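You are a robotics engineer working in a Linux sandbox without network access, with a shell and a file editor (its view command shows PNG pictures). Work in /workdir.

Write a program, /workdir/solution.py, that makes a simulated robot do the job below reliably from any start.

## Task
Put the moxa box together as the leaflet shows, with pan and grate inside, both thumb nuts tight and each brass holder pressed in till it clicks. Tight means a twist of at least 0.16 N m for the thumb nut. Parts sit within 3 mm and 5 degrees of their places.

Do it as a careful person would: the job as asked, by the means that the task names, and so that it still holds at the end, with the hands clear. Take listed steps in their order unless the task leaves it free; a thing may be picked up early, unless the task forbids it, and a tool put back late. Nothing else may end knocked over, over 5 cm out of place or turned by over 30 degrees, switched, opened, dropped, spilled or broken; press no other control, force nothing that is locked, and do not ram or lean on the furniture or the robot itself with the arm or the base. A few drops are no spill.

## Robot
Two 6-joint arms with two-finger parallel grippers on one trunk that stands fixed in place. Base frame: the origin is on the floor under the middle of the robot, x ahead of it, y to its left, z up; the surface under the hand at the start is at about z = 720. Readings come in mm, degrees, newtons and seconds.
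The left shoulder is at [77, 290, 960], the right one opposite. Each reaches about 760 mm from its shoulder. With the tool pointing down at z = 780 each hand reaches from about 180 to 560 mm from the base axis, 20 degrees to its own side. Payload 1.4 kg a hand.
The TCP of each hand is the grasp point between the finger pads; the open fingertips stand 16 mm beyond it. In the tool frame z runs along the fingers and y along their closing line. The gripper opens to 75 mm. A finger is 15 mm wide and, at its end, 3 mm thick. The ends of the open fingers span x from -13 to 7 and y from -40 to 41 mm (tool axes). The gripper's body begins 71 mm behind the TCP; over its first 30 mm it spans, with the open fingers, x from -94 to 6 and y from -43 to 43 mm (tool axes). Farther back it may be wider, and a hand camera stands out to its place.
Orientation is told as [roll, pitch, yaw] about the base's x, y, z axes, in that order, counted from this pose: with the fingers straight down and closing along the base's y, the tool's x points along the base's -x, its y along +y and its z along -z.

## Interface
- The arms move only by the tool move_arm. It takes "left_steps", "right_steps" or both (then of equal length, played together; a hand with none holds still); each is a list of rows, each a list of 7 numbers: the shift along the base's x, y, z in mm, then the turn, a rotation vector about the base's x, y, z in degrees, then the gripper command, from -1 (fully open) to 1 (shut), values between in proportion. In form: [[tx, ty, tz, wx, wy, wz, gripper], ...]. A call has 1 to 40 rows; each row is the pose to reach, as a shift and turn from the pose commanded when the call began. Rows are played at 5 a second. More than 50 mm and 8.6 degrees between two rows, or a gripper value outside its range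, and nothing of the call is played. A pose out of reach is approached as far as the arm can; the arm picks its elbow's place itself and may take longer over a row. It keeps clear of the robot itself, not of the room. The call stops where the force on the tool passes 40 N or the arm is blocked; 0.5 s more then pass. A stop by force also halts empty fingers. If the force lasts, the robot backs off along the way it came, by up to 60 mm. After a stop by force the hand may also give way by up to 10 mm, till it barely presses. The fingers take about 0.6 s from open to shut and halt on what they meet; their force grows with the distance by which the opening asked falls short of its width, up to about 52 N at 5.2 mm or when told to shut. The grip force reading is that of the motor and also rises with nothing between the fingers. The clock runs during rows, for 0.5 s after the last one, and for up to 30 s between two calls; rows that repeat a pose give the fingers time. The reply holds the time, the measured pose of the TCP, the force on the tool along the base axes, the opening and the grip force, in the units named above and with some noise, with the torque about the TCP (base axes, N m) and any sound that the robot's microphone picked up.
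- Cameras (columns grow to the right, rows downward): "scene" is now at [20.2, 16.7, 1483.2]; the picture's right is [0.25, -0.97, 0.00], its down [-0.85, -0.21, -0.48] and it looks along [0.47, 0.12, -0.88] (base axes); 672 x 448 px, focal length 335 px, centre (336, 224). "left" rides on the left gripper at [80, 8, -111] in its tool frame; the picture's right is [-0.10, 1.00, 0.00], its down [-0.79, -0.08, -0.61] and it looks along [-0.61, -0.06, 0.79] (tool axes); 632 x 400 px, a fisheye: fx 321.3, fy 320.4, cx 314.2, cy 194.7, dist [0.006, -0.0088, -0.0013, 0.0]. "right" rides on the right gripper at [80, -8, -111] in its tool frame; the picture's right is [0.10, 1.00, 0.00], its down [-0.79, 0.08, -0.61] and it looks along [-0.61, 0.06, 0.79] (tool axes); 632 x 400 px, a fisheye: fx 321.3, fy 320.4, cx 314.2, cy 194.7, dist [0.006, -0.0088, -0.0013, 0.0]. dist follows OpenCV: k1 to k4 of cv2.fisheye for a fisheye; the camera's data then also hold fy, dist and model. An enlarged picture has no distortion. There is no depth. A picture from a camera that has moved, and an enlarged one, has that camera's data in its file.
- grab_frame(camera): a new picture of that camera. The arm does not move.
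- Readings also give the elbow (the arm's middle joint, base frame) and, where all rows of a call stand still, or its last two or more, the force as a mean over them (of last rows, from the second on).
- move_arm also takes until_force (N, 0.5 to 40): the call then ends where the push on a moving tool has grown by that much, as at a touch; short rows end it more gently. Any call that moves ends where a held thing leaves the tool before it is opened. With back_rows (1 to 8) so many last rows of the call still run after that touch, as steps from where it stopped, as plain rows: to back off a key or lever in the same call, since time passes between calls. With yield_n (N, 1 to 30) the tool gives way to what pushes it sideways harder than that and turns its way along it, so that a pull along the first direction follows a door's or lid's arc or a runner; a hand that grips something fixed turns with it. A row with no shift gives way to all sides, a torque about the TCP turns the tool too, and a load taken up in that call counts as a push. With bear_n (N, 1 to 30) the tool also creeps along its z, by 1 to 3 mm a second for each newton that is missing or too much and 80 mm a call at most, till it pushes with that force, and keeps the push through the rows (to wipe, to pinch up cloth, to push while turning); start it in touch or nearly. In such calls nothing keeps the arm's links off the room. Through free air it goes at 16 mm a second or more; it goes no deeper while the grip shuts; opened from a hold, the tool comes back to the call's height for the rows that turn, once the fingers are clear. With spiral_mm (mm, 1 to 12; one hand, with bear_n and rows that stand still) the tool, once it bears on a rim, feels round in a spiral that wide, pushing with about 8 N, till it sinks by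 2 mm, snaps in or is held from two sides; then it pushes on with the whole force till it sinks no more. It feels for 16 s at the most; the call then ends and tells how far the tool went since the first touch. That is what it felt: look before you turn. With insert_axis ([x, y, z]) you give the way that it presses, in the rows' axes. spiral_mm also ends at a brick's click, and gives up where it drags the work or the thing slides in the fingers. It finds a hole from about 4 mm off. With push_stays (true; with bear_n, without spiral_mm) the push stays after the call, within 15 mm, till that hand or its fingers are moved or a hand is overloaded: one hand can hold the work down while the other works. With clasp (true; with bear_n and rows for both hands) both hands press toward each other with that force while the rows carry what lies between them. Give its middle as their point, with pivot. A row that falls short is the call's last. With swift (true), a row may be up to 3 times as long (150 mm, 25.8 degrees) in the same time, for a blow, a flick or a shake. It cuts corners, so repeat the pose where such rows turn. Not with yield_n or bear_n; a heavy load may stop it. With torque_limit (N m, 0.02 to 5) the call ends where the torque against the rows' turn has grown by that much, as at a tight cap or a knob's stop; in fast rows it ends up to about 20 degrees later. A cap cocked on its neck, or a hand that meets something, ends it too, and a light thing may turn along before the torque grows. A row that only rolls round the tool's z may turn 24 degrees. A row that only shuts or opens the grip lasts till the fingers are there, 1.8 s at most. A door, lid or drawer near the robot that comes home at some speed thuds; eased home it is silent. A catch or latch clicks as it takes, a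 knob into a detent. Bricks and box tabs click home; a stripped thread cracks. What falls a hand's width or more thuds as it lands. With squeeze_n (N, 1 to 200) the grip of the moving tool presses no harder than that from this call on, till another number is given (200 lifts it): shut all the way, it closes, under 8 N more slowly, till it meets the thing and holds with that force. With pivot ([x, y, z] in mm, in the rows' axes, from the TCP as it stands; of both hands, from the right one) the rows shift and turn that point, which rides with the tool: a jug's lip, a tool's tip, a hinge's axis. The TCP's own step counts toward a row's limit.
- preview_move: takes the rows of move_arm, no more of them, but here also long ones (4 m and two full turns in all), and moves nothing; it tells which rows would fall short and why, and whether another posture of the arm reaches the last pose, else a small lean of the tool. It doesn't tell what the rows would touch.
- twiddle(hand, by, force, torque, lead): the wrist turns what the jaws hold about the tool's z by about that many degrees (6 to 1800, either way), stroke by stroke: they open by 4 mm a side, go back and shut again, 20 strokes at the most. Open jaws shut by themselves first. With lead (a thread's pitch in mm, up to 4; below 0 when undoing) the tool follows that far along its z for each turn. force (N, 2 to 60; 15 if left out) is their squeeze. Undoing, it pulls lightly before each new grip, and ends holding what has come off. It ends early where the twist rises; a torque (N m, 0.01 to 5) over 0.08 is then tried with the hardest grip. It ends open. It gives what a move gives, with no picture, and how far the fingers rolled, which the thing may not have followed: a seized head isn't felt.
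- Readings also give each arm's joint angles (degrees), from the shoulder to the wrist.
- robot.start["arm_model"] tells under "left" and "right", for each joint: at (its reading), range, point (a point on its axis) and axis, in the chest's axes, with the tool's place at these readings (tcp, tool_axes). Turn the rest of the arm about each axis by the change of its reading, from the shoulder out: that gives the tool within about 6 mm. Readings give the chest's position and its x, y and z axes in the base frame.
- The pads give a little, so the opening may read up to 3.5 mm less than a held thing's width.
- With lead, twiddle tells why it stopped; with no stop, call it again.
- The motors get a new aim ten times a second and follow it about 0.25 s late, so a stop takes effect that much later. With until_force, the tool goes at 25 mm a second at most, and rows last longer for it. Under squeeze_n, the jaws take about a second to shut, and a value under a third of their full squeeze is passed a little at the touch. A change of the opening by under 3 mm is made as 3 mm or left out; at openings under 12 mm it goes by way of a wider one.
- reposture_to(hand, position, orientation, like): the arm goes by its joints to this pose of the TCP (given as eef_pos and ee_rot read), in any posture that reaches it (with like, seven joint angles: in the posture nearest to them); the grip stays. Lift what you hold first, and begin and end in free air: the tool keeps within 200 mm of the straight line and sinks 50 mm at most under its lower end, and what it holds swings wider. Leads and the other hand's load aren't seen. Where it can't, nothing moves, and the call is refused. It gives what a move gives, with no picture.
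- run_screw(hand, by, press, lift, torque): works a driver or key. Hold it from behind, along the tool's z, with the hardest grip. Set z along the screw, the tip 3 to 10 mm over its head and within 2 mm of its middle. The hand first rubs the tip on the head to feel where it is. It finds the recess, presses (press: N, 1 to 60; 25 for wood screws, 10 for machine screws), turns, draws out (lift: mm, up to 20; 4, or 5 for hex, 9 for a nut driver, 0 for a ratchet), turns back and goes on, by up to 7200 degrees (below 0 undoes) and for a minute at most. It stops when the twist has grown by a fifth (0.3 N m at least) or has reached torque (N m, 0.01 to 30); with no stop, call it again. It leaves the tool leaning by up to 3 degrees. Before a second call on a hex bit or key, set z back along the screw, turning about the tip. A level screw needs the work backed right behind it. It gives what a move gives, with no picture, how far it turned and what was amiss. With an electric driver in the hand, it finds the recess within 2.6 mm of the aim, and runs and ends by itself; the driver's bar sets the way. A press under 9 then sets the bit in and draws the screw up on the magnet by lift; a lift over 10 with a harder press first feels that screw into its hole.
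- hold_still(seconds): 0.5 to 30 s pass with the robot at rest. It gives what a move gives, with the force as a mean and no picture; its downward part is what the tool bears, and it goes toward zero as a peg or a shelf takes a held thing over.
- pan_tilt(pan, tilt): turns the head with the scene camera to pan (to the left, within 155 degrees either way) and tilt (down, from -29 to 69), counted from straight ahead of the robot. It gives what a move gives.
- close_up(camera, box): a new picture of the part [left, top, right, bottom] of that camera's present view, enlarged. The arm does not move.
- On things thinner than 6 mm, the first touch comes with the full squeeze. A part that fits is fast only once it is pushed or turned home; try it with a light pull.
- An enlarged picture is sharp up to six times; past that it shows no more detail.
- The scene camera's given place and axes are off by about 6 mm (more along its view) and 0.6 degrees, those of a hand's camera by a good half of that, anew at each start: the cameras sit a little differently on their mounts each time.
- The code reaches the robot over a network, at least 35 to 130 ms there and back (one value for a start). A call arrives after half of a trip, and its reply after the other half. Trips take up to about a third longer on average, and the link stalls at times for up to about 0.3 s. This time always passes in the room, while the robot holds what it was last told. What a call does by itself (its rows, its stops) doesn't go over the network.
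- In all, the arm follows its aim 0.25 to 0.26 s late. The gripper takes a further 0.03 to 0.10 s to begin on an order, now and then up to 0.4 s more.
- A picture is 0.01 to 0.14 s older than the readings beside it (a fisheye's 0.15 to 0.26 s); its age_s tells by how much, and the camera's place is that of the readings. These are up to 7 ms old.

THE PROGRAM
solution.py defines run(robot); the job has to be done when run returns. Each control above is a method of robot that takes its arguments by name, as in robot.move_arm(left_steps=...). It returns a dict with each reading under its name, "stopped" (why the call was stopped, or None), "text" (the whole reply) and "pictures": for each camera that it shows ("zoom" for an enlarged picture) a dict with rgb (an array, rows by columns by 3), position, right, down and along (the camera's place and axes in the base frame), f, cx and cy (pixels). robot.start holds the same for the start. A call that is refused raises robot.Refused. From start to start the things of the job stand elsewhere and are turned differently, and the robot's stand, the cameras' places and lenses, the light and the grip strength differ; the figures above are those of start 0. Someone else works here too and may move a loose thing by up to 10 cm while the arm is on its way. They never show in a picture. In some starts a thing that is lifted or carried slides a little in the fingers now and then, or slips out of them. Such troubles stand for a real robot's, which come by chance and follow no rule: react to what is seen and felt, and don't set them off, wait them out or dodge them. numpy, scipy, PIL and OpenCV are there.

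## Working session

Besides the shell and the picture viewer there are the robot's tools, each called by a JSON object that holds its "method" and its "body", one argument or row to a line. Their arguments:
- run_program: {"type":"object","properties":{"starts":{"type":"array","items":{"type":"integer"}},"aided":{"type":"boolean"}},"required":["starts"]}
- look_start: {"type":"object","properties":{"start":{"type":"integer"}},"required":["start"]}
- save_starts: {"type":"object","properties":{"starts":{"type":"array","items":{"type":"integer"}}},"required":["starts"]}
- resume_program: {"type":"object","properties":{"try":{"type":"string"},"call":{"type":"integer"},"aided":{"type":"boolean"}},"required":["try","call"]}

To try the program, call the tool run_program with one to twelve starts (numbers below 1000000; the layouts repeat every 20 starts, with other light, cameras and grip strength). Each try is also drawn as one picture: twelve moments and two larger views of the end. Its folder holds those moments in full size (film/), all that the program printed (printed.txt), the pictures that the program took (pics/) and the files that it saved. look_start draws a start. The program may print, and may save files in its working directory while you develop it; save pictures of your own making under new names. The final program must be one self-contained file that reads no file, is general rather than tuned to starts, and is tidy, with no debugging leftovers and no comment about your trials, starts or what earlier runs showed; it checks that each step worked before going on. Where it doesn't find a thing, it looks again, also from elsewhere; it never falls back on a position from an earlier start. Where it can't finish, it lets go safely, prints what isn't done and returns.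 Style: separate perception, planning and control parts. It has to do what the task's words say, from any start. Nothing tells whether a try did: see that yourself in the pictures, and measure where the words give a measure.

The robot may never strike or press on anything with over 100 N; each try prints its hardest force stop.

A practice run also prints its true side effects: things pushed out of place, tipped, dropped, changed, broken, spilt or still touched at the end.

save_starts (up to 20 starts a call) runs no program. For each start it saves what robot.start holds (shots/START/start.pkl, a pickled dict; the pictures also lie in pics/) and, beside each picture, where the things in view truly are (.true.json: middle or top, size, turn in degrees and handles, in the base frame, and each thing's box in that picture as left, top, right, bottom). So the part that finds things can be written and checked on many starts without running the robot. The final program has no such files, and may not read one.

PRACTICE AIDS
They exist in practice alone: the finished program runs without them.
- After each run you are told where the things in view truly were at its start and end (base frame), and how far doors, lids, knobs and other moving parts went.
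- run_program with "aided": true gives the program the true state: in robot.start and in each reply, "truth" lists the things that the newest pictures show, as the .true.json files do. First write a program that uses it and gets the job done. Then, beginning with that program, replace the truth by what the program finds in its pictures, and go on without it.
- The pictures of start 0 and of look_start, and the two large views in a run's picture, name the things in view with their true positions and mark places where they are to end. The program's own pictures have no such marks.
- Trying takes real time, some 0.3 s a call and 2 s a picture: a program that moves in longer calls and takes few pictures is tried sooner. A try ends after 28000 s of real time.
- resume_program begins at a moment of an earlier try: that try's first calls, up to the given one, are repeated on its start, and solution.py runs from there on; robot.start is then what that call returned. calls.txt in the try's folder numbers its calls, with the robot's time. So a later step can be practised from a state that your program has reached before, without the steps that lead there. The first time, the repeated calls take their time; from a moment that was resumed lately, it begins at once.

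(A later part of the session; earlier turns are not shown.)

View /workdir/runs/002_start1/pics/000_scene.png

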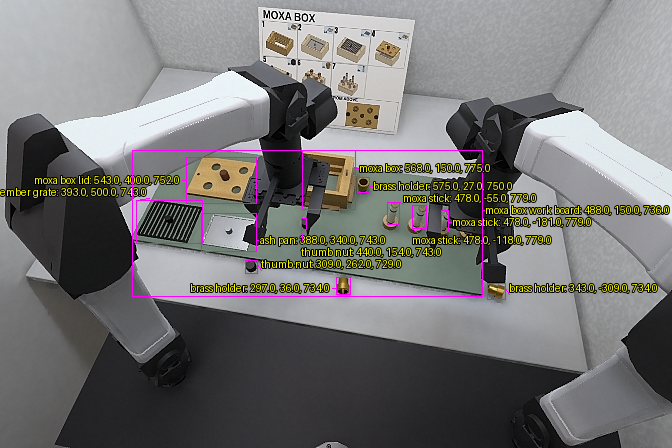

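```bash
cd /workdir; python3 -c "
import json,glob
for s in range(20):
    seen={}
    for c in ['scene','left','right']:
        d=json.load(open(f'shots/{s}/pics/000_{c}.true.json'))
        for t in d['things']:
            seen[(t['name'],tuple(t['centre']))]=t
    print('--- start',s)
    for k in sorted(seen):
        t=seen[k]
        print('  ',t['name'],t['centre'],t['size'],'yaw',t['yaw'],'tilt',t['tilt'],t['foot_top_z'], {k:v for k,v in t.items() if k not in ('name','centre','size','yaw','tilt','foot_top_z','box')} or '')
"
```

```text
--- start 0
   ash pan [388.0, 340.0, 743.0] [118.0, 90.0, 18.0] yaw -90.0 tilt 0 [734.0, 752.0] 
   brass holder [299.0, -14.0, 734.0] [31.0, 31.0, 32.0] yaw -72.0 tilt 81 [711.0, 756.0] 
   brass holder [358.0, -338.0, 736.0] [31.0, 31.0, 32.0] yaw 113.0 tilt 180 [720.0, 752.0] 
   brass holder [458.0, 60.0, 750.0] [31.0, 31.0, 32.0] yaw -62.0 tilt 0 [734.0, 766.0] 
   brass holder [591.0, -44.0, 750.0] [31.0, 31.0, 32.0] yaw -35.0 tilt 0 [734.0, 766.0] 
   ember grate [393.0, 500.0, 743.0] [134.0, 106.0, 18.0] yaw -90.0 tilt 0 [734.0, 752.0] 
   moxa box [568.0, 150.0, 775.0] [180.0, 128.0, 82.0] yaw -90.0 tilt 0 [734.0, 816.0] 
   moxa box lid [543.0, 400.0, 752.0] [180.0, 128.0, 36.0] yaw -90.0 tilt 0 [734.0, 770.0] 
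   moxa box work board [488.0, 150.0, 736.0] [860.0, 320.0, 32.0] yaw -90.0 tilt 0 [720.0, 752.0] 
   moxa stick [478.0, -244.0, 779.0] [18.0, 18.0, 90.0] yaw -90.0 tilt 0 [734.0, 824.0] 
   moxa stick [478.0, -181.0, 779.0] [18.0, 18.0, 90.0] yaw -90.0 tilt 0 [734.0, 824.0] 
   moxa stick [478.0, -118.0, 779.0] [18.0, 18.0, 90.0] yaw -90.0 tilt 0 [734.0, 824.0] 
   moxa stick [478.0, -55.0, 779.0] [18.0, 18.0, 90.0] yaw -90.0 tilt 0 [734.0, 824.0] 
   thumb nut [319.0, 183.0, 732.0] [25.0, 25.0, 18.0] yaw 91.0 tilt 87 [715.0, 749.0] 
   thumb nut [419.0, 130.0, 743.0] [25.0, 25.0, 18.0] yaw -149.0 tilt 0 [734.0, 752.0] 
--- start 1
   ash pan [388.0, 340.0, 743.0] [118.0, 90.0, 18.0] yaw -90.0 tilt 0 [734.0, 752.0] 
   brass holder [297.0, 36.0, 734.0] [31.0, 31.0, 32.0] yaw -64.0 tilt 81 [711.0, 756.0] 
   brass holder [343.0, -309.0, 734.0] [31.0, 31.0, 32.0] yaw 145.0 tilt 81 [711.0, 756.0] 
   brass holder [575.0, -164.0, 750.0] [31.0, 31.0, 32.0] yaw -95.0 tilt 0 [734.0, 766.0] 
   brass holder [575.0, 27.0, 750.0] [31.0, 31.0, 32.0] yaw -11.0 tilt 0 [734.0, 766.0] 
   ember grate [393.0, 500.0, 743.0] [134.0, 106.0, 18.0] yaw -90.0 tilt 0 [734.0, 752.0] 
   moxa box [568.0, 150.0, 775.0] [180.0, 128.0, 82.0] yaw -90.0 tilt 0 [734.0, 816.0] 
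   moxa box lid [543.0, 400.0, 752.0] [180.0, 128.0, 36.0] yaw -90.0 tilt 0 [734.0, 770.0] 
   moxa box work board [488.0, 150.0, 736.0] [860.0, 320.0, 32.0] yaw -90.0 tilt 0 [720.0, 752.0] 
   moxa stick [478.0, -244.0, 779.0] [18.0, 18.0, 90.0] yaw -90.0 tilt 0 [734.0, 824.0] 
   moxa stick [478.0, -181.0, 779.0] [18.0, 18.0, 90.0] yaw -90.0 tilt 0 [734.0, 824.0] 
   moxa stick [478.0, -118.0, 779.0] [18.0, 18.0, 90.0] yaw -90.0 tilt 0 [734.0, 824.0] 
   moxa stick [478.0, -55.0, 779.0] [18.0, 18.0, 90.0] yaw -90.0 tilt 0 [734.0, 824.0] 
   thumb nut [309.0, 262.0, 729.0] [25.0, 25.0, 18.0] yaw -103.0 tilt 0 [720.0, 738.0] 
   thumb nut [440.0, 154.0, 743.0] [25.0, 25.0, 18.0] yaw 19.0 tilt 0 [734.0, 752.0] 
--- start 2
   ash pan [388.0, 390.0, 743.0] [118.0, 90.0, 18.0] yaw -90.0 tilt 0 [734.0, 752.0] 
   brass holder [301.0, -229.0, 736.0] [31.0, 31.0, 32.0] yaw -21.0 tilt 0 [720.0, 752.0] 
   brass holder [308.0, 128.0, 736.0] [31.0, 31.0, 32.0] yaw 8.0 tilt 0 [720.0, 752.0] 
   brass holder [333.0, 46.0, 750.0] [31.0, 31.0, 32.0] yaw 117.0 tilt 0 [734.0, 766.0] 
   brass holder [473.0, 39.0, 750.0] [31.0, 31.0, 32.0] yaw -29.0 tilt 0 [734.0, 766.0] 
   ember grate [393.0, 550.0, 743.0] [134.0, 106.0, 18.0] yaw -90.0 tilt 0 [734.0, 752.0] 
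   moxa box [568.0, 200.0, 775.0] [180.0, 128.0, 82.0] yaw -90.0 tilt 0 [734.0, 816.0] 
   moxa box lid [543.0, 450.0, 752.0] [180.0, 128.0, 36.0] yaw -90.0 tilt 0 [734.0, 770.0] 
   moxa box work board [488.0, 200.0, 736.0] [860.0, 320.0, 32.0] yaw -90.0 tilt 0 [720.0, 752.0] 
   moxa stick [478.0, -194.0, 779.0] [18.0, 18.0, 90.0] yaw -90.0 tilt 0 [734.0, 824.0] 
   moxa stick [478.0, -131.0, 779.0] [18.0, 18.0, 90.0] yaw -90.0 tilt 0 [734.0, 824.0] 
   moxa stick [478.0, -68.0, 779.0] [18.0, 18.0, 90.0] yaw -90.0 tilt 0 [734.0, 824.0] 
   moxa stick [478.0, -5.0, 779.0] [18.0, 18.0, 90.0] yaw -90.0 tilt 0 [734.0, 824.0] 
   thumb nut [314.0, 210.0, 734.0] [25.0, 25.0, 18.0] yaw 30.0 tilt 40 [717.0, 752.0] 
   thumb nut [365.0, 227.0, 743.0] [25.0, 25.0, 18.0] yaw 37.0 tilt 0 [734.0, 752.0] 
--- start 3
   ash pan [396.0, 212.0, 743.0] [118.0, 90.0, 18.0] yaw 125.0 tilt 0 [734.0, 752.0] 
   brass holder [330.0, -253.0, 750.0] [31.0, 31.0, 32.0] yaw -133.0 tilt 0 [734.0, 766.0] 
   brass holder [364.0, 98.0, 750.0] [31.0, 31.0, 32.0] yaw 10.0 tilt 0 [734.0, 766.0] 
   brass holder [385.0, 8.0, 750.0] [31.0, 31.0, 32.0] yaw 104.0 tilt 0 [734.0, 766.0] 
   brass holder [493.0, -14.0, 750.0] [31.0, 31.0, 32.0] yaw -71.0 tilt 0 [734.0, 766.0] 
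   ember grate [393.0, 500.0, 743.0] [134.0, 106.0, 18.0] yaw -90.0 tilt 0 [734.0, 752.0] 
   moxa box [568.0, 150.0, 775.0] [180.0, 128.0, 82.0] yaw -90.0 tilt 0 [734.0, 816.0] 
   moxa box lid [543.0, 400.0, 752.0] [180.0, 128.0, 36.0] yaw -90.0 tilt 0 [734.0, 770.0] 
   moxa box work board [488.0, 150.0, 736.0] [860.0, 320.0, 32.0] yaw -90.0 tilt 0 [720.0, 752.0] 
   moxa stick [478.0, -244.0, 779.0] [18.0, 18.0, 90.0] yaw -90.0 tilt 0 [734.0, 824.0] 
   moxa stick [478.0, -181.0, 779.0] [18.0, 18.0, 90.0] yaw -90.0 tilt 0 [734.0, 824.0] 
   moxa stick [478.0, -118.0, 779.0] [18.0, 18.0, 90.0] yaw -90.0 tilt 0 [734.0, 824.0] 
   moxa stick [478.0, -55.0, 779.0] [18.0, 18.0, 90.0] yaw -90.0 tilt 0 [734.0, 824.0] 
   thumb nut [296.0, 258.0, 729.0] [25.0, 25.0, 18.0] yaw 162.0 tilt 0 [720.0, 738.0] 
   thumb nut [413.0, 100.0, 743.0] [25.0, 25.0, 18.0] yaw -90.0 tilt 0 [734.0, 752.0] 
--- start 4
   ash pan [388.0, 240.0, 743.0] [118.0, 90.0, 18.0] yaw -90.0 tilt 0 [734.0, 752.0] 
   brass holder [261.0, -279.0, 736.0] [31.0, 31.0, 32.0] yaw 50.0 tilt 180 [720.0, 752.0] 
   brass holder [348.0, -375.0, 750.0] [31.0, 31.0, 32.0] yaw 64.0 tilt 0 [734.0, 766.0] 
   brass holder [378.0, -279.0, 750.0] [31.0, 31.0, 32.0] yaw 115.0 tilt 0 [734.0, 766.0] 
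   brass holder [534.0, -243.0, 750.0] [31.0, 31.0, 32.0] yaw 175.0 tilt 0 [734.0, 766.0] 
   ember grate [393.0, 400.0, 743.0] [134.0, 106.0, 18.0] yaw -90.0 tilt 0 [734.0, 752.0] 
   moxa box [568.0, 50.0, 775.0] [180.0, 128.0, 82.0] yaw -90.0 tilt 0 [734.0, 816.0] 
   moxa box lid [543.0, 300.0, 752.0] [180.0, 128.0, 36.0] yaw -90.0 tilt 0 [734.0, 770.0] 
   moxa box work board [488.0, 50.0, 736.0] [860.0, 320.0, 32.0] yaw -90.0 tilt 0 [720.0, 752.0] 
   moxa stick [478.0, -344.0, 779.0] [18.0, 18.0, 90.0] yaw -90.0 tilt 0 [734.0, 824.0] 
   moxa stick [478.0, -281.0, 779.0] [18.0, 18.0, 90.0] yaw -90.0 tilt 0 [734.0, 824.0] 
   moxa stick [478.0, -218.0, 779.0] [18.0, 18.0, 90.0] yaw -90.0 tilt 0 [734.0, 824.0] 
   moxa stick [478.0, -155.0, 779.0] [18.0, 18.0, 90.0] yaw -90.0 tilt 0 [734.0, 824.0] 
   thumb nut [362.0, 12.0, 743.0] [25.0, 25.0, 18.0] yaw -115.0 tilt 0 [734.0, 752.0] 
   thumb nut [432.0, 63.0, 743.0] [25.0, 25.0, 18.0] yaw 109.0 tilt 0 [734.0, 752.0] 
--- start 5
   ash pan [388.0, 340.0, 743.0] [118.0, 90.0, 18.0] yaw -90.0 tilt 0 [734.0, 752.0] 
   brass holder [292.0, -103.0, 736.0] [31.0, 31.0, 32.0] yaw -165.0 tilt 0 [720.0, 752.0] 
   brass holder [300.0, -281.0, 736.0] [31.0, 31.0, 32.0] yaw -2.0 tilt 0 [720.0, 752.0] 
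   brass holder [413.0, -185.0, 750.0] [31.0, 31.0, 32.0] yaw 102.0 tilt 0 [734.0, 766.0] 
   brass holder [534.0, -2.0, 750.0] [31.0, 31.0, 32.0] yaw -143.0 tilt 0 [734.0, 766.0] 
   ember grate [393.0, 500.0, 743.0] [134.0, 106.0, 18.0] yaw -90.0 tilt 0 [734.0, 752.0] 
   moxa box [568.0, 150.0, 775.0] [180.0, 128.0, 82.0] yaw -90.0 tilt 0 [734.0, 816.0] 
   moxa box lid [543.0, 400.0, 752.0] [180.0, 128.0, 36.0] yaw -90.0 tilt 0 [734.0, 770.0] 
   moxa box work board [488.0, 150.0, 736.0] [860.0, 320.0, 32.0] yaw -90.0 tilt 0 [720.0, 752.0] 
   moxa stick [478.0, -244.0, 779.0] [18.0, 18.0, 90.0] yaw -90.0 tilt 0 [734.0, 824.0] 
   moxa stick [478.0, -181.0, 779.0] [18.0, 18.0, 90.0] yaw -90.0 tilt 0 [734.0, 824.0] 
   moxa stick [478.0, -118.0, 779.0] [18.0, 18.0, 90.0] yaw -90.0 tilt 0 [734.0, 824.0] 
   moxa stick [478.0, -55.0, 779.0] [18.0, 18.0, 90.0] yaw -90.0 tilt 0 [734.0, 824.0] 
   thumb nut [307.0, 172.0, 729.0] [25.0, 25.0, 18.0] yaw 169.0 tilt 0 [720.0, 738.0] 
   thumb nut [358.0, 112.0, 743.0] [25.0, 25.0, 18.0] yaw 59.0 tilt 0 [734.0, 752.0] 
--- start 6
   ash pan [388.0, 340.0, 743.0] [118.0, 90.0, 18.0] yaw -90.0 tilt 0 [734.0, 752.0] 
   brass holder [293.0, -156.0, 736.0] [31.0, 31.0, 32.0] yaw -56.0 tilt 0 [720.0, 752.0] 
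   brass holder [330.0, -220.0, 750.0] [31.0, 31.0, 32.0] yaw 43.0 tilt 0 [734.0, 766.0] 
   brass holder [333.0, -336.0, 734.0] [31.0, 31.0, 32.0] yaw -57.0 tilt 81 [711.0, 756.0] 
   brass holder [347.0, 25.0, 750.0] [31.0, 31.0, 32.0] yaw -117.0 tilt 0 [734.0, 766.0] 
   ember grate [393.0, 500.0, 743.0] [134.0, 106.0, 18.0] yaw -90.0 tilt 0 [734.0, 752.0] 
   moxa box [568.0, 150.0, 775.0] [180.0, 128.0, 82.0] yaw -90.0 tilt 0 [734.0, 816.0] 
   moxa box lid [543.0, 400.0, 752.0] [180.0, 128.0, 36.0] yaw -90.0 tilt 0 [734.0, 770.0] 
   moxa box work board [488.0, 150.0, 736.0] [860.0, 320.0, 32.0] yaw -90.0 tilt 0 [720.0, 752.0] 
   moxa stick [478.0, -244.0, 779.0] [18.0, 18.0, 90.0] yaw -90.0 tilt 0 [734.0, 824.0] 
   moxa stick [478.0, -181.0, 779.0] [18.0, 18.0, 90.0] yaw -90.0 tilt 0 [734.0, 824.0] 
   moxa stick [478.0, -118.0, 779.0] [18.0, 18.0, 90.0] yaw -90.0 tilt 0 [734.0, 824.0] 
   moxa stick [478.0, -55.0, 779.0] [18.0, 18.0, 90.0] yaw -90.0 tilt 0 [734.0, 824.0] 
   thumb nut [361.0, 232.0, 743.0] [25.0, 25.0, 18.0] yaw 101.0 tilt 0 [734.0, 752.0] 
   thumb nut [363.0, 153.0, 743.0] [25.0, 25.0, 18.0] yaw -171.0 tilt 0 [734.0, 752.0] 
--- start 7
   ash pan [388.0, 340.0, 743.0] [118.0, 90.0, 18.0] yaw -90.0 tilt 0 [734.0, 752.0] 
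   brass holder [316.0, 12.0, 736.0] [31.0, 31.0, 32.0] yaw -19.0 tilt 0 [720.0, 752.0] 
   brass holder [337.0, -56.0, 750.0] [31.0, 31.0, 32.0] yaw 37.0 tilt 0 [734.0, 766.0] 
   brass holder [415.0, -242.0, 750.0] [31.0, 31.0, 32.0] yaw -62.0 tilt 0 [734.0, 766.0] 
   brass holder [598.0, -147.0, 750.0] [31.0, 31.0, 32.0] yaw -51.0 tilt 0 [734.0, 766.0] 
   ember grate [393.0, 500.0, 743.0] [134.0, 106.0, 18.0] yaw -90.0 tilt 0 [734.0, 752.0] 
   moxa box [568.0, 150.0, 775.0] [180.0, 128.0, 82.0] yaw -90.0 tilt 0 [734.0, 816.0] 
   moxa box lid [543.0, 400.0, 752.0] [180.0, 128.0, 36.0] yaw -90.0 tilt 0 [734.0, 770.0] 
   moxa box work board [488.0, 150.0, 736.0] [860.0, 320.0, 32.0] yaw -90.0 tilt 0 [720.0, 752.0] 
   moxa stick [478.0, -244.0, 779.0] [18.0, 18.0, 90.0] yaw -90.0 tilt 0 [734.0, 824.0] 
   moxa stick [478.0, -181.0, 779.0] [18.0, 18.0, 90.0] yaw -90.0 tilt 0 [734.0, 824.0] 
   moxa stick [478.0, -118.0, 779.0] [18.0, 18.0, 90.0] yaw -90.0 tilt 0 [734.0, 824.0] 
   moxa stick [478.0, -55.0, 779.0] [18.0, 18.0, 90.0] yaw -90.0 tilt 0 [734.0, 824.0] 
   thumb nut [434.0, 231.0, 743.0] [25.0, 25.0, 18.0] yaw 41.0 tilt 0 [734.0, 752.0] 
   thumb nut [442.0, 137.0, 743.0] [25.0, 25.0, 18.0] yaw -157.0 tilt 0 [734.0, 752.0] 
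--- start 8
   ash pan [388.0, 340.0, 743.0] [118.0, 90.0, 18.0] yaw -90.0 tilt 0 [734.0, 752.0] 
   brass holder [311.0, -284.0, 736.0] [31.0, 31.0, 32.0] yaw -48.0 tilt 0 [720.0, 752.0] 
   brass holder [334.0, 88.0, 750.0] [31.0, 31.0, 32.0] yaw -87.0 tilt 0 [734.0, 766.0] 
   brass holder [403.0, -61.0, 750.0] [31.0, 31.0, 32.0] yaw 145.0 tilt 0 [734.0, 766.0] 
   brass holder [553.0, 17.0, 750.0] [31.0, 31.0, 32.0] yaw 160.0 tilt 0 [734.0, 766.0] 
   ember grate [393.0, 500.0, 743.0] [134.0, 106.0, 18.0] yaw -90.0 tilt 0 [734.0, 752.0] 
   moxa box lid [543.0, 400.0, 752.0] [180.0, 128.0, 36.0] yaw -90.0 tilt 0 [734.0, 770.0] 
   moxa box work board [488.0, 150.0, 736.0] [860.0, 320.0, 32.0] yaw -90.0 tilt 0 [720.0, 752.0] 
   moxa stick [478.0, -244.0, 779.0] [18.0, 18.0, 90.0] yaw -90.0 tilt 0 [734.0, 824.0] 
   moxa stick [478.0, -181.0, 779.0] [18.0, 18.0, 90.0] yaw -90.0 tilt 0 [734.0, 824.0] 
   moxa stick [478.0, -118.0, 779.0] [18.0, 18.0, 90.0] yaw -90.0 tilt 0 [734.0, 824.0] 
   moxa stick [478.0, -55.0, 779.0] [18.0, 18.0, 90.0] yaw -90.0 tilt 0 [734.0, 824.0] 
   thumb nut [374.0, 197.0, 743.0] [25.0, 25.0, 18.0] yaw -126.0 tilt 0 [734.0, 752.0] 
   thumb nut [438.0, 244.0, 743.0] [25.0, 25.0, 18.0] yaw -176.0 tilt 0 [734.0, 752.0] 
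--- start 9
   ash pan [388.0, 340.0, 743.0] [118.0, 90.0, 18.0] yaw -90.0 tilt 0 [734.0, 752.0] 
   brass holder [341.0, -156.0, 750.0] [31.0, 31.0, 32.0] yaw 25.0 tilt 0 [734.0, 766.0] 
   brass holder [383.0, -15.0, 750.0] [31.0, 31.0, 32.0] yaw 136.0 tilt 0 [734.0, 766.0] 
   brass holder [426.0, -271.0, 750.0] [31.0, 31.0, 32.0] yaw -89.0 tilt 0 [734.0, 766.0] 
   brass holder [455.0, 67.0, 750.0] [31.0, 31.0, 32.0] yaw 157.0 tilt 0 [734.0, 766.0] 
   ember grate [393.0, 500.0, 743.0] [134.0, 106.0, 18.0] yaw -90.0 tilt 0 [734.0, 752.0] 
   moxa box lid [543.0, 400.0, 752.0] [180.0, 128.0, 36.0] yaw -90.0 tilt 0 [734.0, 770.0] 
   moxa stick [478.0, -244.0, 779.0] [18.0, 18.0, 90.0] yaw -90.0 tilt 0 [734.0, 824.0] 
   moxa stick [478.0, -181.0, 779.0] [18.0, 18.0, 90.0] yaw -90.0 tilt 0 [734.0, 824.0] 
   moxa stick [478.0, -118.0, 779.0] [18.0, 18.0, 90.0] yaw -90.0 tilt 0 [734.0, 824.0] 
   moxa stick [478.0, -55.0, 779.0] [18.0, 18.0, 90.0] yaw -90.0 tilt 0 [734.0, 824.0] 
   thumb nut [420.0, 239.0, 743.0] [25.0, 25.0, 18.0] yaw 2.0 tilt 0 [734.0, 752.0] 
   thumb nut [443.0, 137.0, 743.0] [25.0, 25.0, 18.0] yaw 149.0 tilt 0 [734.0, 752.0] 
--- start 10
   ash pan [388.0, 340.0, 743.0] [118.0, 90.0, 18.0] yaw -90.0 tilt 0 [734.0, 752.0] 
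   brass holder [273.0, -140.0, 736.0] [31.0, 31.0, 32.0] yaw -33.0 tilt 180 [720.0, 752.0] 
   brass holder [295.0, -4.0, 736.0] [31.0, 31.0, 32.0] yaw 152.0 tilt 0 [720.0, 752.0] 
   brass holder [336.0, -262.0, 750.0] [31.0, 31.0, 32.0] yaw -95.0 tilt 0 [734.0, 766.0] 
   brass holder [547.0, -190.0, 750.0] [31.0, 31.0, 32.0] yaw -143.0 tilt 0 [734.0, 766.0] 
   ember grate [393.0, 500.0, 743.0] [134.0, 106.0, 18.0] yaw -90.0 tilt 0 [734.0, 752.0] 
   moxa box [568.0, 150.0, 775.0] [180.0, 128.0, 82.0] yaw -90.0 tilt 0 [734.0, 816.0] 
   moxa box lid [543.0, 400.0, 752.0] [180.0, 128.0, 36.0] yaw -90.0 tilt 0 [734.0, 770.0] 
   moxa box work board [488.0, 150.0, 736.0] [860.0, 320.0, 32.0] yaw -90.0 tilt 0 [720.0, 752.0] 
   moxa stick [478.0, -244.0, 779.0] [18.0, 18.0, 90.0] yaw -90.0 tilt 0 [734.0, 824.0] 
   moxa stick [478.0, -181.0, 779.0] [18.0, 18.0, 90.0] yaw -90.0 tilt 0 [734.0, 824.0] 
   moxa stick [478.0, -118.0, 779.0] [18.0, 18.0, 90.0] yaw -90.0 tilt 0 [734.0, 824.0] 
   moxa stick [478.0, -55.0, 779.0] [18.0, 18.0, 90.0] yaw -90.0 tilt 0 [734.0, 824.0] 
   thumb nut [295.0, 138.0, 729.0] [25.0, 25.0, 18.0] yaw 75.0 tilt 0 [720.0, 738.0] 
   thumb nut [341.0, 194.0, 743.0] [25.0, 25.0, 18.0] yaw -170.0 tilt 0 [734.0, 752.0] 
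--- start 11
   ash pan [388.0, 340.0, 743.0] [118.0, 90.0, 18.0] yaw -90.0 tilt 0 [734.0, 752.0] 
   brass holder [335.0, -246.0, 750.0] [31.0, 31.0, 32.0] yaw 141.0 tilt 0 [734.0, 766.0] 
   brass holder [428.0, -153.0, 750.0] [31.0, 31.0, 32.0] yaw -1.0 tilt 0 [734.0, 766.0] 
   brass holder [458.0, 34.0, 750.0] [31.0, 31.0, 32.0] yaw 96.0 tilt 0 [734.0, 766.0] 
   brass holder [551.0, -50.0, 750.0] [31.0, 31.0, 32.0] yaw 56.0 tilt 0 [734.0, 766.0] 
   ember grate [393.0, 500.0, 743.0] [134.0, 106.0, 18.0] yaw -90.0 tilt 0 [734.0, 752.0] 
   moxa box [568.0, 150.0, 775.0] [180.0, 128.0, 82.0] yaw -90.0 tilt 0 [734.0, 816.0] 
   moxa box lid [543.0, 400.0, 752.0] [180.0, 128.0, 36.0] yaw -90.0 tilt 0 [734.0, 770.0] 
   moxa box work board [488.0, 150.0, 736.0] [860.0, 320.0, 32.0] yaw -90.0 tilt 0 [720.0, 752.0] 
   moxa stick [478.0, -244.0, 779.0] [18.0, 18.0, 90.0] yaw -90.0 tilt 0 [734.0, 824.0] 
   moxa stick [478.0, -181.0, 779.0] [18.0, 18.0, 90.0] yaw -90.0 tilt 0 [734.0, 824.0] 
   moxa stick [478.0, -118.0, 779.0] [18.0, 18.0, 90.0] yaw -90.0 tilt 0 [734.0, 824.0] 
   moxa stick [478.0, -55.0, 779.0] [18.0, 18.0, 90.0] yaw -90.0 tilt 0 [734.0, 824.0] 
   thumb nut [305.0, 234.0, 732.0] [25.0, 25.0, 18.0] yaw 75.0 tilt 90 [717.0, 747.0] 
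   thumb nut [423.0, 240.0, 743.0] [25.0, 25.0, 18.0] yaw 85.0 tilt 0 [734.0, 752.0] 
--- start 12
   ash pan [316.0, 219.0, 741.0] [118.0, 90.0, 18.0] yaw 23.0 tilt 10 [720.0, 762.0] 
   brass holder [291.0, -257.0, 736.0] [31.0, 31.0, 32.0] yaw -172.0 tilt 0 [720.0, 752.0] 
   brass holder [293.0, -131.0, 736.0] [31.0, 31.0, 32.0] yaw 90.0 tilt 0 [720.0, 752.0] 
   brass holder [314.0, 18.0, 736.0] [31.0, 31.0, 32.0] yaw -21.0 tilt 0 [720.0, 752.0] 
   brass holder [581.0, -164.0, 750.0] [31.0, 31.0, 32.0] yaw -101.0 tilt 0 [734.0, 766.0] 
   ember grate [393.0, 500.0, 743.0] [134.0, 106.0, 18.0] yaw -90.0 tilt 0 [734.0, 752.0] 
   moxa box [568.0, 150.0, 775.0] [180.0, 128.0, 82.0] yaw -90.0 tilt 0 [734.0, 816.0] 
   moxa box lid [543.0, 400.0, 752.0] [180.0, 128.0, 36.0] yaw -90.0 tilt 0 [734.0, 770.0] 
   moxa box work board [488.0, 150.0, 736.0] [860.0, 320.0, 32.0] yaw -90.0 tilt 0 [720.0, 752.0] 
   moxa stick [478.0, -244.0, 779.0] [18.0, 18.0, 90.0] yaw -90.0 tilt 0 [734.0, 824.0] 
   moxa stick [478.0, -181.0, 779.0] [18.0, 18.0, 90.0] yaw -90.0 tilt 0 [734.0, 824.0] 
   moxa stick [478.0, -118.0, 779.0] [18.0, 18.0, 90.0] yaw -90.0 tilt 0 [734.0, 824.0] 
   moxa stick [478.0, -55.0, 779.0] [18.0, 18.0, 90.0] yaw -90.0 tilt 0 [734.0, 824.0] 
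   thumb nut [346.0, 108.0, 743.0] [25.0, 25.0, 18.0] yaw -14.0 tilt 0 [734.0, 752.0] 
   thumb nut [416.0, 107.0, 743.0] [25.0, 25.0, 18.0] yaw -173.0 tilt 0 [734.0, 752.0] 
--- start 13
   ash pan [290.0, 111.0, 737.0] [118.0, 90.0, 18.0] yaw 72.0 tilt 8 [720.0, 755.0] 
   brass holder [305.0, -210.0, 736.0] [31.0, 31.0, 32.0] yaw -167.0 tilt 0 [720.0, 752.0] 
   brass holder [357.0, -310.0, 734.0] [31.0, 31.0, 32.0] yaw -23.0 tilt 81 [711.0, 756.0] 
   brass holder [457.0, 65.0, 750.0] [31.0, 31.0, 32.0] yaw 100.0 tilt 0 [734.0, 766.0] 
   brass holder [551.0, -145.0, 750.0] [31.0, 31.0, 32.0] yaw 179.0 tilt 0 [734.0, 766.0] 
   ember grate [393.0, 500.0, 743.0] [134.0, 106.0, 18.0] yaw -90.0 tilt 0 [734.0, 752.0] 
   moxa box [568.0, 150.0, 775.0] [180.0, 128.0, 82.0] yaw -90.0 tilt 0 [734.0, 816.0] 
   moxa box lid [543.0, 400.0, 752.0] [180.0, 128.0, 36.0] yaw -90.0 tilt 0 [734.0, 770.0] 
   moxa box work board [488.0, 150.0, 736.0] [860.0, 320.0, 32.0] yaw -90.0 tilt 0 [720.0, 752.0] 
   moxa stick [478.0, -244.0, 779.0] [18.0, 18.0, 90.0] yaw -90.0 tilt 0 [734.0, 824.0] 
   moxa stick [478.0, -181.0, 779.0] [18.0, 18.0, 90.0] yaw -90.0 tilt 0 [734.0, 824.0] 
   moxa stick [478.0, -118.0, 779.0] [18.0, 18.0, 90.0] yaw -90.0 tilt 0 [734.0, 824.0] 
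   moxa stick [478.0, -55.0, 779.0] [18.0, 18.0, 90.0] yaw -90.0 tilt 0 [734.0, 824.0] 
   thumb nut [302.0, 231.0, 729.0] [25.0, 25.0, 18.0] yaw -71.0 tilt 0 [720.0, 738.0] 
   thumb nut [425.0, 134.0, 743.0] [25.0, 25.0, 18.0] yaw -112.0 tilt 0 [734.0, 752.0] 
--- start 14
   ash pan [310.0, 265.0, 740.0] [118.0, 90.0, 18.0] yaw 173.0 tilt 10 [720.0, 760.0] 
   brass holder [289.0, -190.0, 736.0] [31.0, 31.0, 32.0] yaw -174.0 tilt 0 [720.0, 752.0] 
   brass holder [382.0, -59.0, 750.0] [31.0, 31.0, 32.0] yaw -149.0 tilt 0 [734.0, 766.0] 
   brass holder [411.0, -138.0, 750.0] [31.0, 31.0, 32.0] yaw -97.0 tilt 0 [734.0, 766.0] 
   brass holder [417.0, 52.0, 750.0] [31.0, 31.0, 32.0] yaw -120.0 tilt 0 [734.0, 766.0] 
   ember grate [393.0, 550.0, 743.0] [134.0, 106.0, 18.0] yaw -90.0 tilt 0 [734.0, 752.0] 
   moxa box lid [543.0, 450.0, 752.0] [180.0, 128.0, 36.0] yaw -90.0 tilt 0 [734.0, 770.0] 
   moxa box work board [488.0, 200.0, 736.0] [860.0, 320.0, 32.0] yaw -90.0 tilt 0 [720.0, 752.0] 
   moxa stick [478.0, -194.0, 779.0] [18.0, 18.0, 90.0] yaw -90.0 tilt 0 [734.0, 824.0] 
   moxa stick [478.0, -131.0, 779.0] [18.0, 18.0, 90.0] yaw -90.0 tilt 0 [734.0, 824.0] 
   moxa stick [478.0, -68.0, 779.0] [18.0, 18.0, 90.0] yaw -90.0 tilt 0 [734.0, 824.0] 
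   moxa stick [478.0, -5.0, 779.0] [18.0, 18.0, 90.0] yaw -90.0 tilt 0 [734.0, 824.0] 
   thumb nut [379.0, 163.0, 743.0] [25.0, 25.0, 18.0] yaw -69.0 tilt 0 [734.0, 752.0] 
   thumb nut [426.0, 221.0, 743.0] [25.0, 25.0, 18.0] yaw -100.0 tilt 0 [734.0, 752.0] 
--- start 15
   ash pan [388.0, 340.0, 743.0] [118.0, 90.0, 18.0] yaw -90.0 tilt 0 [734.0, 752.0] 
   brass holder [344.0, 62.0, 750.0] [31.0, 31.0, 32.0] yaw 38.0 tilt 0 [734.0, 766.0] 
   brass holder [362.0, -253.0, 750.0] [31.0, 31.0, 32.0] yaw 155.0 tilt 0 [734.0, 766.0] 
   brass holder [530.0, -215.0, 750.0] [31.0, 31.0, 32.0] yaw -68.0 tilt 0 [734.0, 766.0] 
   brass holder [552.0, 12.0, 750.0] [31.0, 31.0, 32.0] yaw -85.0 tilt 0 [734.0, 766.0] 
   ember grate [393.0, 500.0, 743.0] [134.0, 106.0, 18.0] yaw -90.0 tilt 0 [734.0, 752.0] 
   moxa box [568.0, 150.0, 775.0] [180.0, 128.0, 82.0] yaw -90.0 tilt 0 [734.0, 816.0] 
   moxa box lid [543.0, 400.0, 752.0] [180.0, 128.0, 36.0] yaw -90.0 tilt 0 [734.0, 770.0] 
   moxa box work board [488.0, 150.0, 736.0] [860.0, 320.0, 32.0] yaw -90.0 tilt 0 [720.0, 752.0] 
   moxa stick [478.0, -244.0, 779.0] [18.0, 18.0, 90.0] yaw -90.0 tilt 0 [734.0, 824.0] 
   moxa stick [478.0, -181.0, 779.0] [18.0, 18.0, 90.0] yaw -90.0 tilt 0 [734.0, 824.0] 
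   moxa stick [478.0, -118.0, 779.0] [18.0, 18.0, 90.0] yaw -90.0 tilt 0 [734.0, 824.0] 
   moxa stick [478.0, -55.0, 779.0] [18.0, 18.0, 90.0] yaw -90.0 tilt 0 [734.0, 824.0] 
   thumb nut [331.0, 204.0, 743.0] [25.0, 25.0, 18.0] yaw 55.0 tilt 0 [734.0, 752.0] 
   thumb nut [431.0, 185.0, 743.0] [25.0, 25.0, 18.0] yaw 76.0 tilt 0 [734.0, 752.0] 
--- start 16
   ash pan [388.0, 390.0, 743.0] [118.0, 90.0, 18.0] yaw -90.0 tilt 0 [734.0, 752.0] 
   brass holder [346.0, -204.0, 750.0] [31.0, 31.0, 32.0] yaw -35.0 tilt 0 [734.0, 766.0] 
   brass holder [440.0, -81.0, 750.0] [31.0, 31.0, 32.0] yaw -90.0 tilt 0 [734.0, 766.0] 
   brass holder [532.0, 18.0, 750.0] [31.0, 31.0, 32.0] yaw -96.0 tilt 0 [734.0, 766.0] 
   brass holder [567.0, -186.0, 750.0] [31.0, 31.0, 32.0] yaw 43.0 tilt 0 [734.0, 766.0] 
   ember grate [393.0, 550.0, 743.0] [134.0, 106.0, 18.0] yaw -90.0 tilt 0 [734.0, 752.0] 
   moxa box [568.0, 200.0, 775.0] [180.0, 128.0, 82.0] yaw -90.0 tilt 0 [734.0, 816.0] 
   moxa box lid [543.0, 450.0, 752.0] [180.0, 128.0, 36.0] yaw -90.0 tilt 0 [734.0, 770.0] 
   moxa box work board [488.0, 200.0, 736.0] [860.0, 320.0, 32.0] yaw -90.0 tilt 0 [720.0, 752.0] 
   moxa stick [478.0, -194.0, 779.0] [18.0, 18.0, 90.0] yaw -90.0 tilt 0 [734.0, 824.0] 
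   moxa stick [478.0, -131.0, 779.0] [18.0, 18.0, 90.0] yaw -90.0 tilt 0 [734.0, 824.0] 
   moxa stick [478.0, -68.0, 779.0] [18.0, 18.0, 90.0] yaw -90.0 tilt 0 [734.0, 824.0] 
   moxa stick [478.0, -5.0, 779.0] [18.0, 18.0, 90.0] yaw -90.0 tilt 0 [734.0, 824.0] 
   thumb nut [290.0, 246.0, 729.0] [25.0, 25.0, 18.0] yaw 116.0 tilt 0 [720.0, 738.0] 
   thumb nut [385.0, 210.0, 743.0] [25.0, 25.0, 18.0] yaw 108.0 tilt 0 [734.0, 752.0] 
--- start 17
   ash pan [388.0, 240.0, 743.0] [118.0, 90.0, 18.0] yaw -90.0 tilt 0 [734.0, 752.0] 
   brass holder [288.0, -162.0, 734.0] [31.0, 31.0, 32.0] yaw 92.0 tilt 81 [711.0, 756.0] 
   brass holder [336.0, -358.0, 750.0] [31.0, 31.0, 32.0] yaw 124.0 tilt 0 [734.0, 766.0] 
   brass holder [391.0, -175.0, 750.0] [31.0, 31.0, 32.0] yaw -111.0 tilt 0 [734.0, 766.0] 
   brass holder [427.0, -67.0, 750.0] [31.0, 31.0, 32.0] yaw 168.0 tilt 0 [734.0, 766.0] 
   ember grate [393.0, 400.0, 743.0] [134.0, 106.0, 18.0] yaw -90.0 tilt 0 [734.0, 752.0] 
   moxa box [568.0, 50.0, 775.0] [180.0, 128.0, 82.0] yaw -90.0 tilt 0 [734.0, 816.0] 
   moxa box lid [543.0, 300.0, 752.0] [180.0, 128.0, 36.0] yaw -90.0 tilt 0 [734.0, 770.0] 
   moxa box work board [488.0, 50.0, 736.0] [860.0, 320.0, 32.0] yaw -90.0 tilt 0 [720.0, 752.0] 
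   moxa stick [478.0, -344.0, 779.0] [18.0, 18.0, 90.0] yaw -90.0 tilt 0 [734.0, 824.0] 
   moxa stick [478.0, -281.0, 779.0] [18.0, 18.0, 90.0] yaw -90.0 tilt 0 [734.0, 824.0] 
   moxa stick [478.0, -218.0, 779.0] [18.0, 18.0, 90.0] yaw -90.0 tilt 0 [734.0, 824.0] 
   moxa stick [478.0, -155.0, 779.0] [18.0, 18.0, 90.0] yaw -90.0 tilt 0 [734.0, 824.0] 
   thumb nut [301.0, 16.0, 732.0] [25.0, 25.0, 18.0] yaw -75.0 tilt 87 [715.0, 749.0] 
   thumb nut [314.0, 105.0, 729.0] [25.0, 25.0, 18.0] yaw 171.0 tilt 0 [720.0, 738.0] 
--- start 18
   ash pan [388.0, 340.0, 743.0] [118.0, 90.0, 18.0] yaw -90.0 tilt 0 [734.0, 752.0] 
   brass holder [244.0, -72.0, 734.0] [31.0, 31.0, 32.0] yaw -114.0 tilt 81 [711.0, 756.0] 
   brass holder [265.0, -238.0, 736.0] [31.0, 31.0, 32.0] yaw -15.0 tilt 180 [720.0, 752.0] 
   brass holder [349.0, -337.0, 736.0] [31.0, 31.0, 32.0] yaw 60.0 tilt 180 [720.0, 752.0] 
   brass holder [557.0, -140.0, 750.0] [31.0, 31.0, 32.0] yaw 13.0 tilt 0 [734.0, 766.0] 
   ember grate [393.0, 500.0, 743.0] [134.0, 106.0, 18.0] yaw -90.0 tilt 0 [734.0, 752.0] 
   moxa box [568.0, 150.0, 775.0] [180.0, 128.0, 82.0] yaw -90.0 tilt 0 [734.0, 816.0] 
   moxa box lid [543.0, 400.0, 752.0] [180.0, 128.0, 36.0] yaw -90.0 tilt 0 [734.0, 770.0] 
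   moxa box work board [488.0, 150.0, 736.0] [860.0, 320.0, 32.0] yaw -90.0 tilt 0 [720.0, 752.0] 
   moxa stick [478.0, -244.0, 779.0] [18.0, 18.0, 90.0] yaw -90.0 tilt 0 [734.0, 824.0] 
   moxa stick [478.0, -181.0, 779.0] [18.0, 18.0, 90.0] yaw -90.0 tilt 0 [734.0, 824.0] 
   moxa stick [478.0, -118.0, 779.0] [18.0, 18.0, 90.0] yaw -90.0 tilt 0 [734.0, 824.0] 
   moxa stick [478.0, -55.0, 779.0] [18.0, 18.0, 90.0] yaw -90.0 tilt 0 [734.0, 824.0] 
   thumb nut [337.0, 117.0, 743.0] [25.0, 25.0, 18.0] yaw -73.0 tilt 0 [734.0, 752.0] 
   thumb nut [400.0, 194.0, 743.0] [25.0, 25.0, 18.0] yaw 66.0 tilt 0 [734.0, 752.0] 
--- start 19
   ash pan [388.0, 290.0, 743.0] [118.0, 90.0, 18.0] yaw -90.0 tilt 0 [734.0, 752.0] 
   brass holder [290.0, -311.0, 736.0] [31.0, 31.0, 32.0] yaw 22.0 tilt 0 [720.0, 752.0] 
   brass holder [307.0, -91.0, 736.0] [31.0, 31.0, 32.0] yaw -110.0 tilt 0 [720.0, 752.0] 
   brass holder [393.0, -55.0, 750.0] [31.0, 31.0, 32.0] yaw -3.0 tilt 0 [734.0, 766.0] 
   brass holder [456.0, 18.0, 750.0] [31.0, 31.0, 32.0] yaw 97.0 tilt 0 [734.0, 766.0] 
   ember grate [393.0, 450.0, 743.0] [134.0, 106.0, 18.0] yaw -90.0 tilt 0 [734.0, 752.0] 
   moxa box lid [543.0, 350.0, 752.0] [180.0, 128.0, 36.0] yaw -90.0 tilt 0 [734.0, 770.0] 
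   moxa box work board [488.0, 100.0, 736.0] [860.0, 320.0, 32.0] yaw -90.0 tilt 0 [720.0, 752.0] 
   moxa stick [478.0, -294.0, 779.0] [18.0, 18.0, 90.0] yaw -90.0 tilt 0 [734.0, 824.0] 
   moxa stick [478.0, -231.0, 779.0] [18.0, 18.0, 90.0] yaw -90.0 tilt 0 [734.0, 824.0] 
   moxa stick [478.0, -168.0, 779.0] [18.0, 18.0, 90.0] yaw -90.0 tilt 0 [734.0, 824.0] 
   moxa stick [478.0, -105.0, 779.0] [18.0, 18.0, 90.0] yaw -90.0 tilt 0 [734.0, 824.0] 
   thumb nut [347.0, 77.0, 743.0] [25.0, 25.0, 18.0] yaw -40.0 tilt 0 [734.0, 752.0] 
   thumb nut [433.0, 122.0, 743.0] [25.0, 25.0, 18.0] yaw 140.0 tilt 0 [734.0, 752.0] 
```

```bash
cd /workdir; cat > solution.py <<'EOF'
import numpy as np
def run(robot):
    n=8
    L=[[-60*(i+1)/n,260*(i+1)/n,60*(i+1)/n,0,0,0,-1] for i in range(n)]
    R=[[-60*(i+1)/n,-260*(i+1)/n,20*(i+1)/n,0,0,0,-1] for i in range(n)]
    r=robot.move_arm(left_steps=L,right_steps=R)
    print(r['text']); print(r.keys(), r['pictures'].keys())
    r=robot.pan_tilt(pan=10,tilt=42)
    print(r['text'])
    p=r['pictures']['scene']
    def proj(P):
        d=np.array(P)-p['position']
        return p['cx']+p['f']*d@p['right']/(d@p['along']),p['cy']+p['f']*d@p['down']/(d@p['along'])
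    def zoom(P,w):
        u,v=proj(P)
        r=robot.close_up(camera='scene',box=[int(u-w/2),int(v-w/3),int(u+w/2),int(v+w/3)])
        print(r['text'], {k:v for k,v in r['pictures']['zoom'].items() if k!='rgb'}, r['pictures']['zoom']['rgb'].shape)
    zoom([760,110,900],240)
    zoom([760,190,960],112)
    zoom([760,30,960],112)
    zoom([760,190,860],112)
    zoom([760,30,860],112)
    zoom([760,110,780],150)
    zoom([568,150,775],112)
    zoom([543,400,750],112)
    zoom([390,420,750],150)
    zoom([478,-150,780],150)
    zoom([430,90,750],70)
EOF
```

```text
(no output)
```

{"method": "run_program", "body": {
  "starts": [0],
  "aided": true
}}

```text
start 0: the program crashed; ended at 3 s after 2 calls; force stops 0; side effects: none; picture: runs/003_start0/film.png
truly, at the start (base frame, mm): ash pan middle [388.0, 340.0, 743.0], turned -90.0 degrees; ember grate middle [393.0, 500.0, 743.0], turned -90.0 degrees; moxa box lid middle [543.0, 400.0, 752.0], turned -90.0 degrees; moxa stick middle [478.0, -55.0, 779.0], turned -90.0 degrees; moxa stick middle [478.0, -118.0, 779.0], turned -90.0 degrees; moxa stick middle [478.0, -181.0, 779.0], turned -90.0 degrees; moxa stick middle [478.0, -244.0, 779.0], turned -90.0 degrees; thumb nut middle [419.0, 130.0, 743.0], turned -149.0 degrees; thumb nut middle [319.0, 183.0, 732.0], turned 91.0 degrees; brass holder middle [591.0, -44.0, 750.0], turned -35.0 degrees; brass holder middle [458.0, 60.0, 750.0], turned -62.0 degrees; brass holder middle [299.0, -14.0, 734.0], turned -72.0 degrees; brass holder middle [358.0, -338.0, 736.0], turned 113.0 degrees; moxa box work board middle [488.0, 150.0, 736.0], turned -90.0 degrees; moxa box middle [568.0, 150.0, 775.0], turned -90.0 degrees
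truly, at the end (base frame, mm): ash pan middle [388.0, 340.0, 743.0], turned -90.0 degrees; ember grate middle [393.0, 500.0, 743.0], turned -90.0 degrees; moxa box lid middle [543.0, 400.0, 752.0], turned -90.0 degrees; moxa stick middle [478.0, -55.0, 779.0], turned -90.0 degrees; moxa stick middle [478.0, -118.0, 779.0], turned -90.0 degrees; moxa stick middle [478.0, -181.0, 779.0], turned -90.0 degrees; moxa stick middle [478.0, -244.0, 779.0], turned -90.0 degrees; thumb nut middle [419.0, 130.0, 743.0], turned -149.0 degrees; thumb nut middle [319.0, 183.0, 732.0], turned 91.0 degrees; brass holder middle [591.0, -44.0, 750.0], turned -35.0 degrees; brass holder middle [458.0, 60.0, 750.0], turned -62.0 degrees; brass holder middle [299.0, -14.0, 734.0], turned -72.0 degrees; brass holder middle [358.0, -338.0, 736.0], turned 113.0 degrees
time: 2.2
left_eef_pos: [243.4, 398.9, 1032.7]
left_ee_rot: [0.4, 0.3, 0.0]
left_contact_force: [-1.2, -0.3, -1.9]
left_wrist_torque: [0.01, -0.03, 0.01]
left_width: 75.0
left_finger_force: 0.0
left_joint angles: [-23.2, -4.1, 0.0, 96.6, 87.7, 90.5, -23.2]
left_elbow: [60.9, 299.9, 1223.2]
right_eef_pos: [237.6, -404.3, 1032.7]
right_ee_rot: [-0.3, 0.0, -0.1]
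right_contact_force: [-1.3, 0.8, -1.1]
right_wrist_torque: [0.01, 0.03, -0.04]
right_width: 75.0
right_finger_force: 0.0
right_joint angles: [-25.0, -4.9, 0.0, 97.2, 87.6, 90.3, -25.0]
right_elbow: [58.0, -298.9, 1223.0]
left joints allow a turn about the tool's z of: [40.0, -90.0]
right joints allow a turn about the tool's z of: [0.0, 0.0]
chest position: [-0.1, -0.0, 960.0]
chest axes: [[1.0, 0.0, 0.0], [0.0, 1.0, 0.0], [0.0, 0.0, 1.0]]
head pan, tilt: [14.2, 61.1]
dict_keys(['stopped', 'text', 'time', 'left_eef_pos', 'left_ee_rot', 'left_contact_force', 'left_wrist_torque', 'left_width', 'left_finger_force', 'left_joint angles', 'left_elbow', 'right_eef_pos', 'right_ee_rot', 'right_contact_force', 'right_wrist_torque', 'right_width', 'right_finger_force', 'right_joint angles', 'right_elbow', "left joints allow a turn about the tool's z of", "right joints allow a turn about the tool's z of", 'chest position', 'chest axes', 'head pan, tilt', 'truth', 'pictures']) dict_keys([])
time: 3.4
left_eef_pos: [243.7, 399.0, 1032.4]
left_ee_rot: [0.4, 0.3, 0.0]
left_contact_force: [-0.5, 0.0, 0.1]
left_wrist_torque: [0.05, 0.03, 0.03]
left_width: 75.0
left_finger_force: 0.1
left_joint angles: [-23.2, -4.1, 0.0, 96.6, 87.6, 90.5, -23.2]
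left_elbow: [60.9, 299.9, 1223.2]
right_eef_pos: [237.8, -404.2, 1032.7]
right_ee_rot: [-0.3, 0.0, 0.0]
right_contact_force: [-0.6, -0.9, 0.1]
right_wrist_torque: [0.01, -0.02, -0.01]
right_width: 75.0
right_finger_force: 0.1
right_joint angles: [-25.0, -4.9, 0.0, 97.2, 87.6, 90.3, -25.0]
right_elbow: [58.0, -298.9, 1223.0]
chest position: [-0.1, -0.0, 960.0]
chest axes: [[1.0, 0.0, 0.0], [0.0, 1.0, 0.0], [0.0, 0.0, 1.0]]
head pan, tilt: [9.9, 42.1]
Traceback (most recent call last):
  File "solution.py", line 10, in run
    p=r['pictures']['scene']
      ~~~~~~~~~~~~~^^^^^^^^^
KeyError: 'scene'
```

```bash
cd /workdir; sed -i "s/    p=r\['pictures'\]\['scene'\]/    r=robot.grab_frame(camera='scene'); print(r['text']); p=r['pictures']['scene']/" solution.py; cat solution.py | head -12
```

```text
import numpy as np
def run(robot):
    n=8
    L=[[-60*(i+1)/n,260*(i+1)/n,60*(i+1)/n,0,0,0,-1] for i in range(n)]
    R=[[-60*(i+1)/n,-260*(i+1)/n,20*(i+1)/n,0,0,0,-1] for i in range(n)]
    r=robot.move_arm(left_steps=L,right_steps=R)
    print(r['text']); print(r.keys(), r['pictures'].keys())
    r=robot.pan_tilt(pan=10,tilt=42)
    print(r['text'])
    r=robot.grab_frame(camera='scene'); print(r['text']); p=r['pictures']['scene']
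    def proj(P):
        d=np.array(P)-p['position']
```

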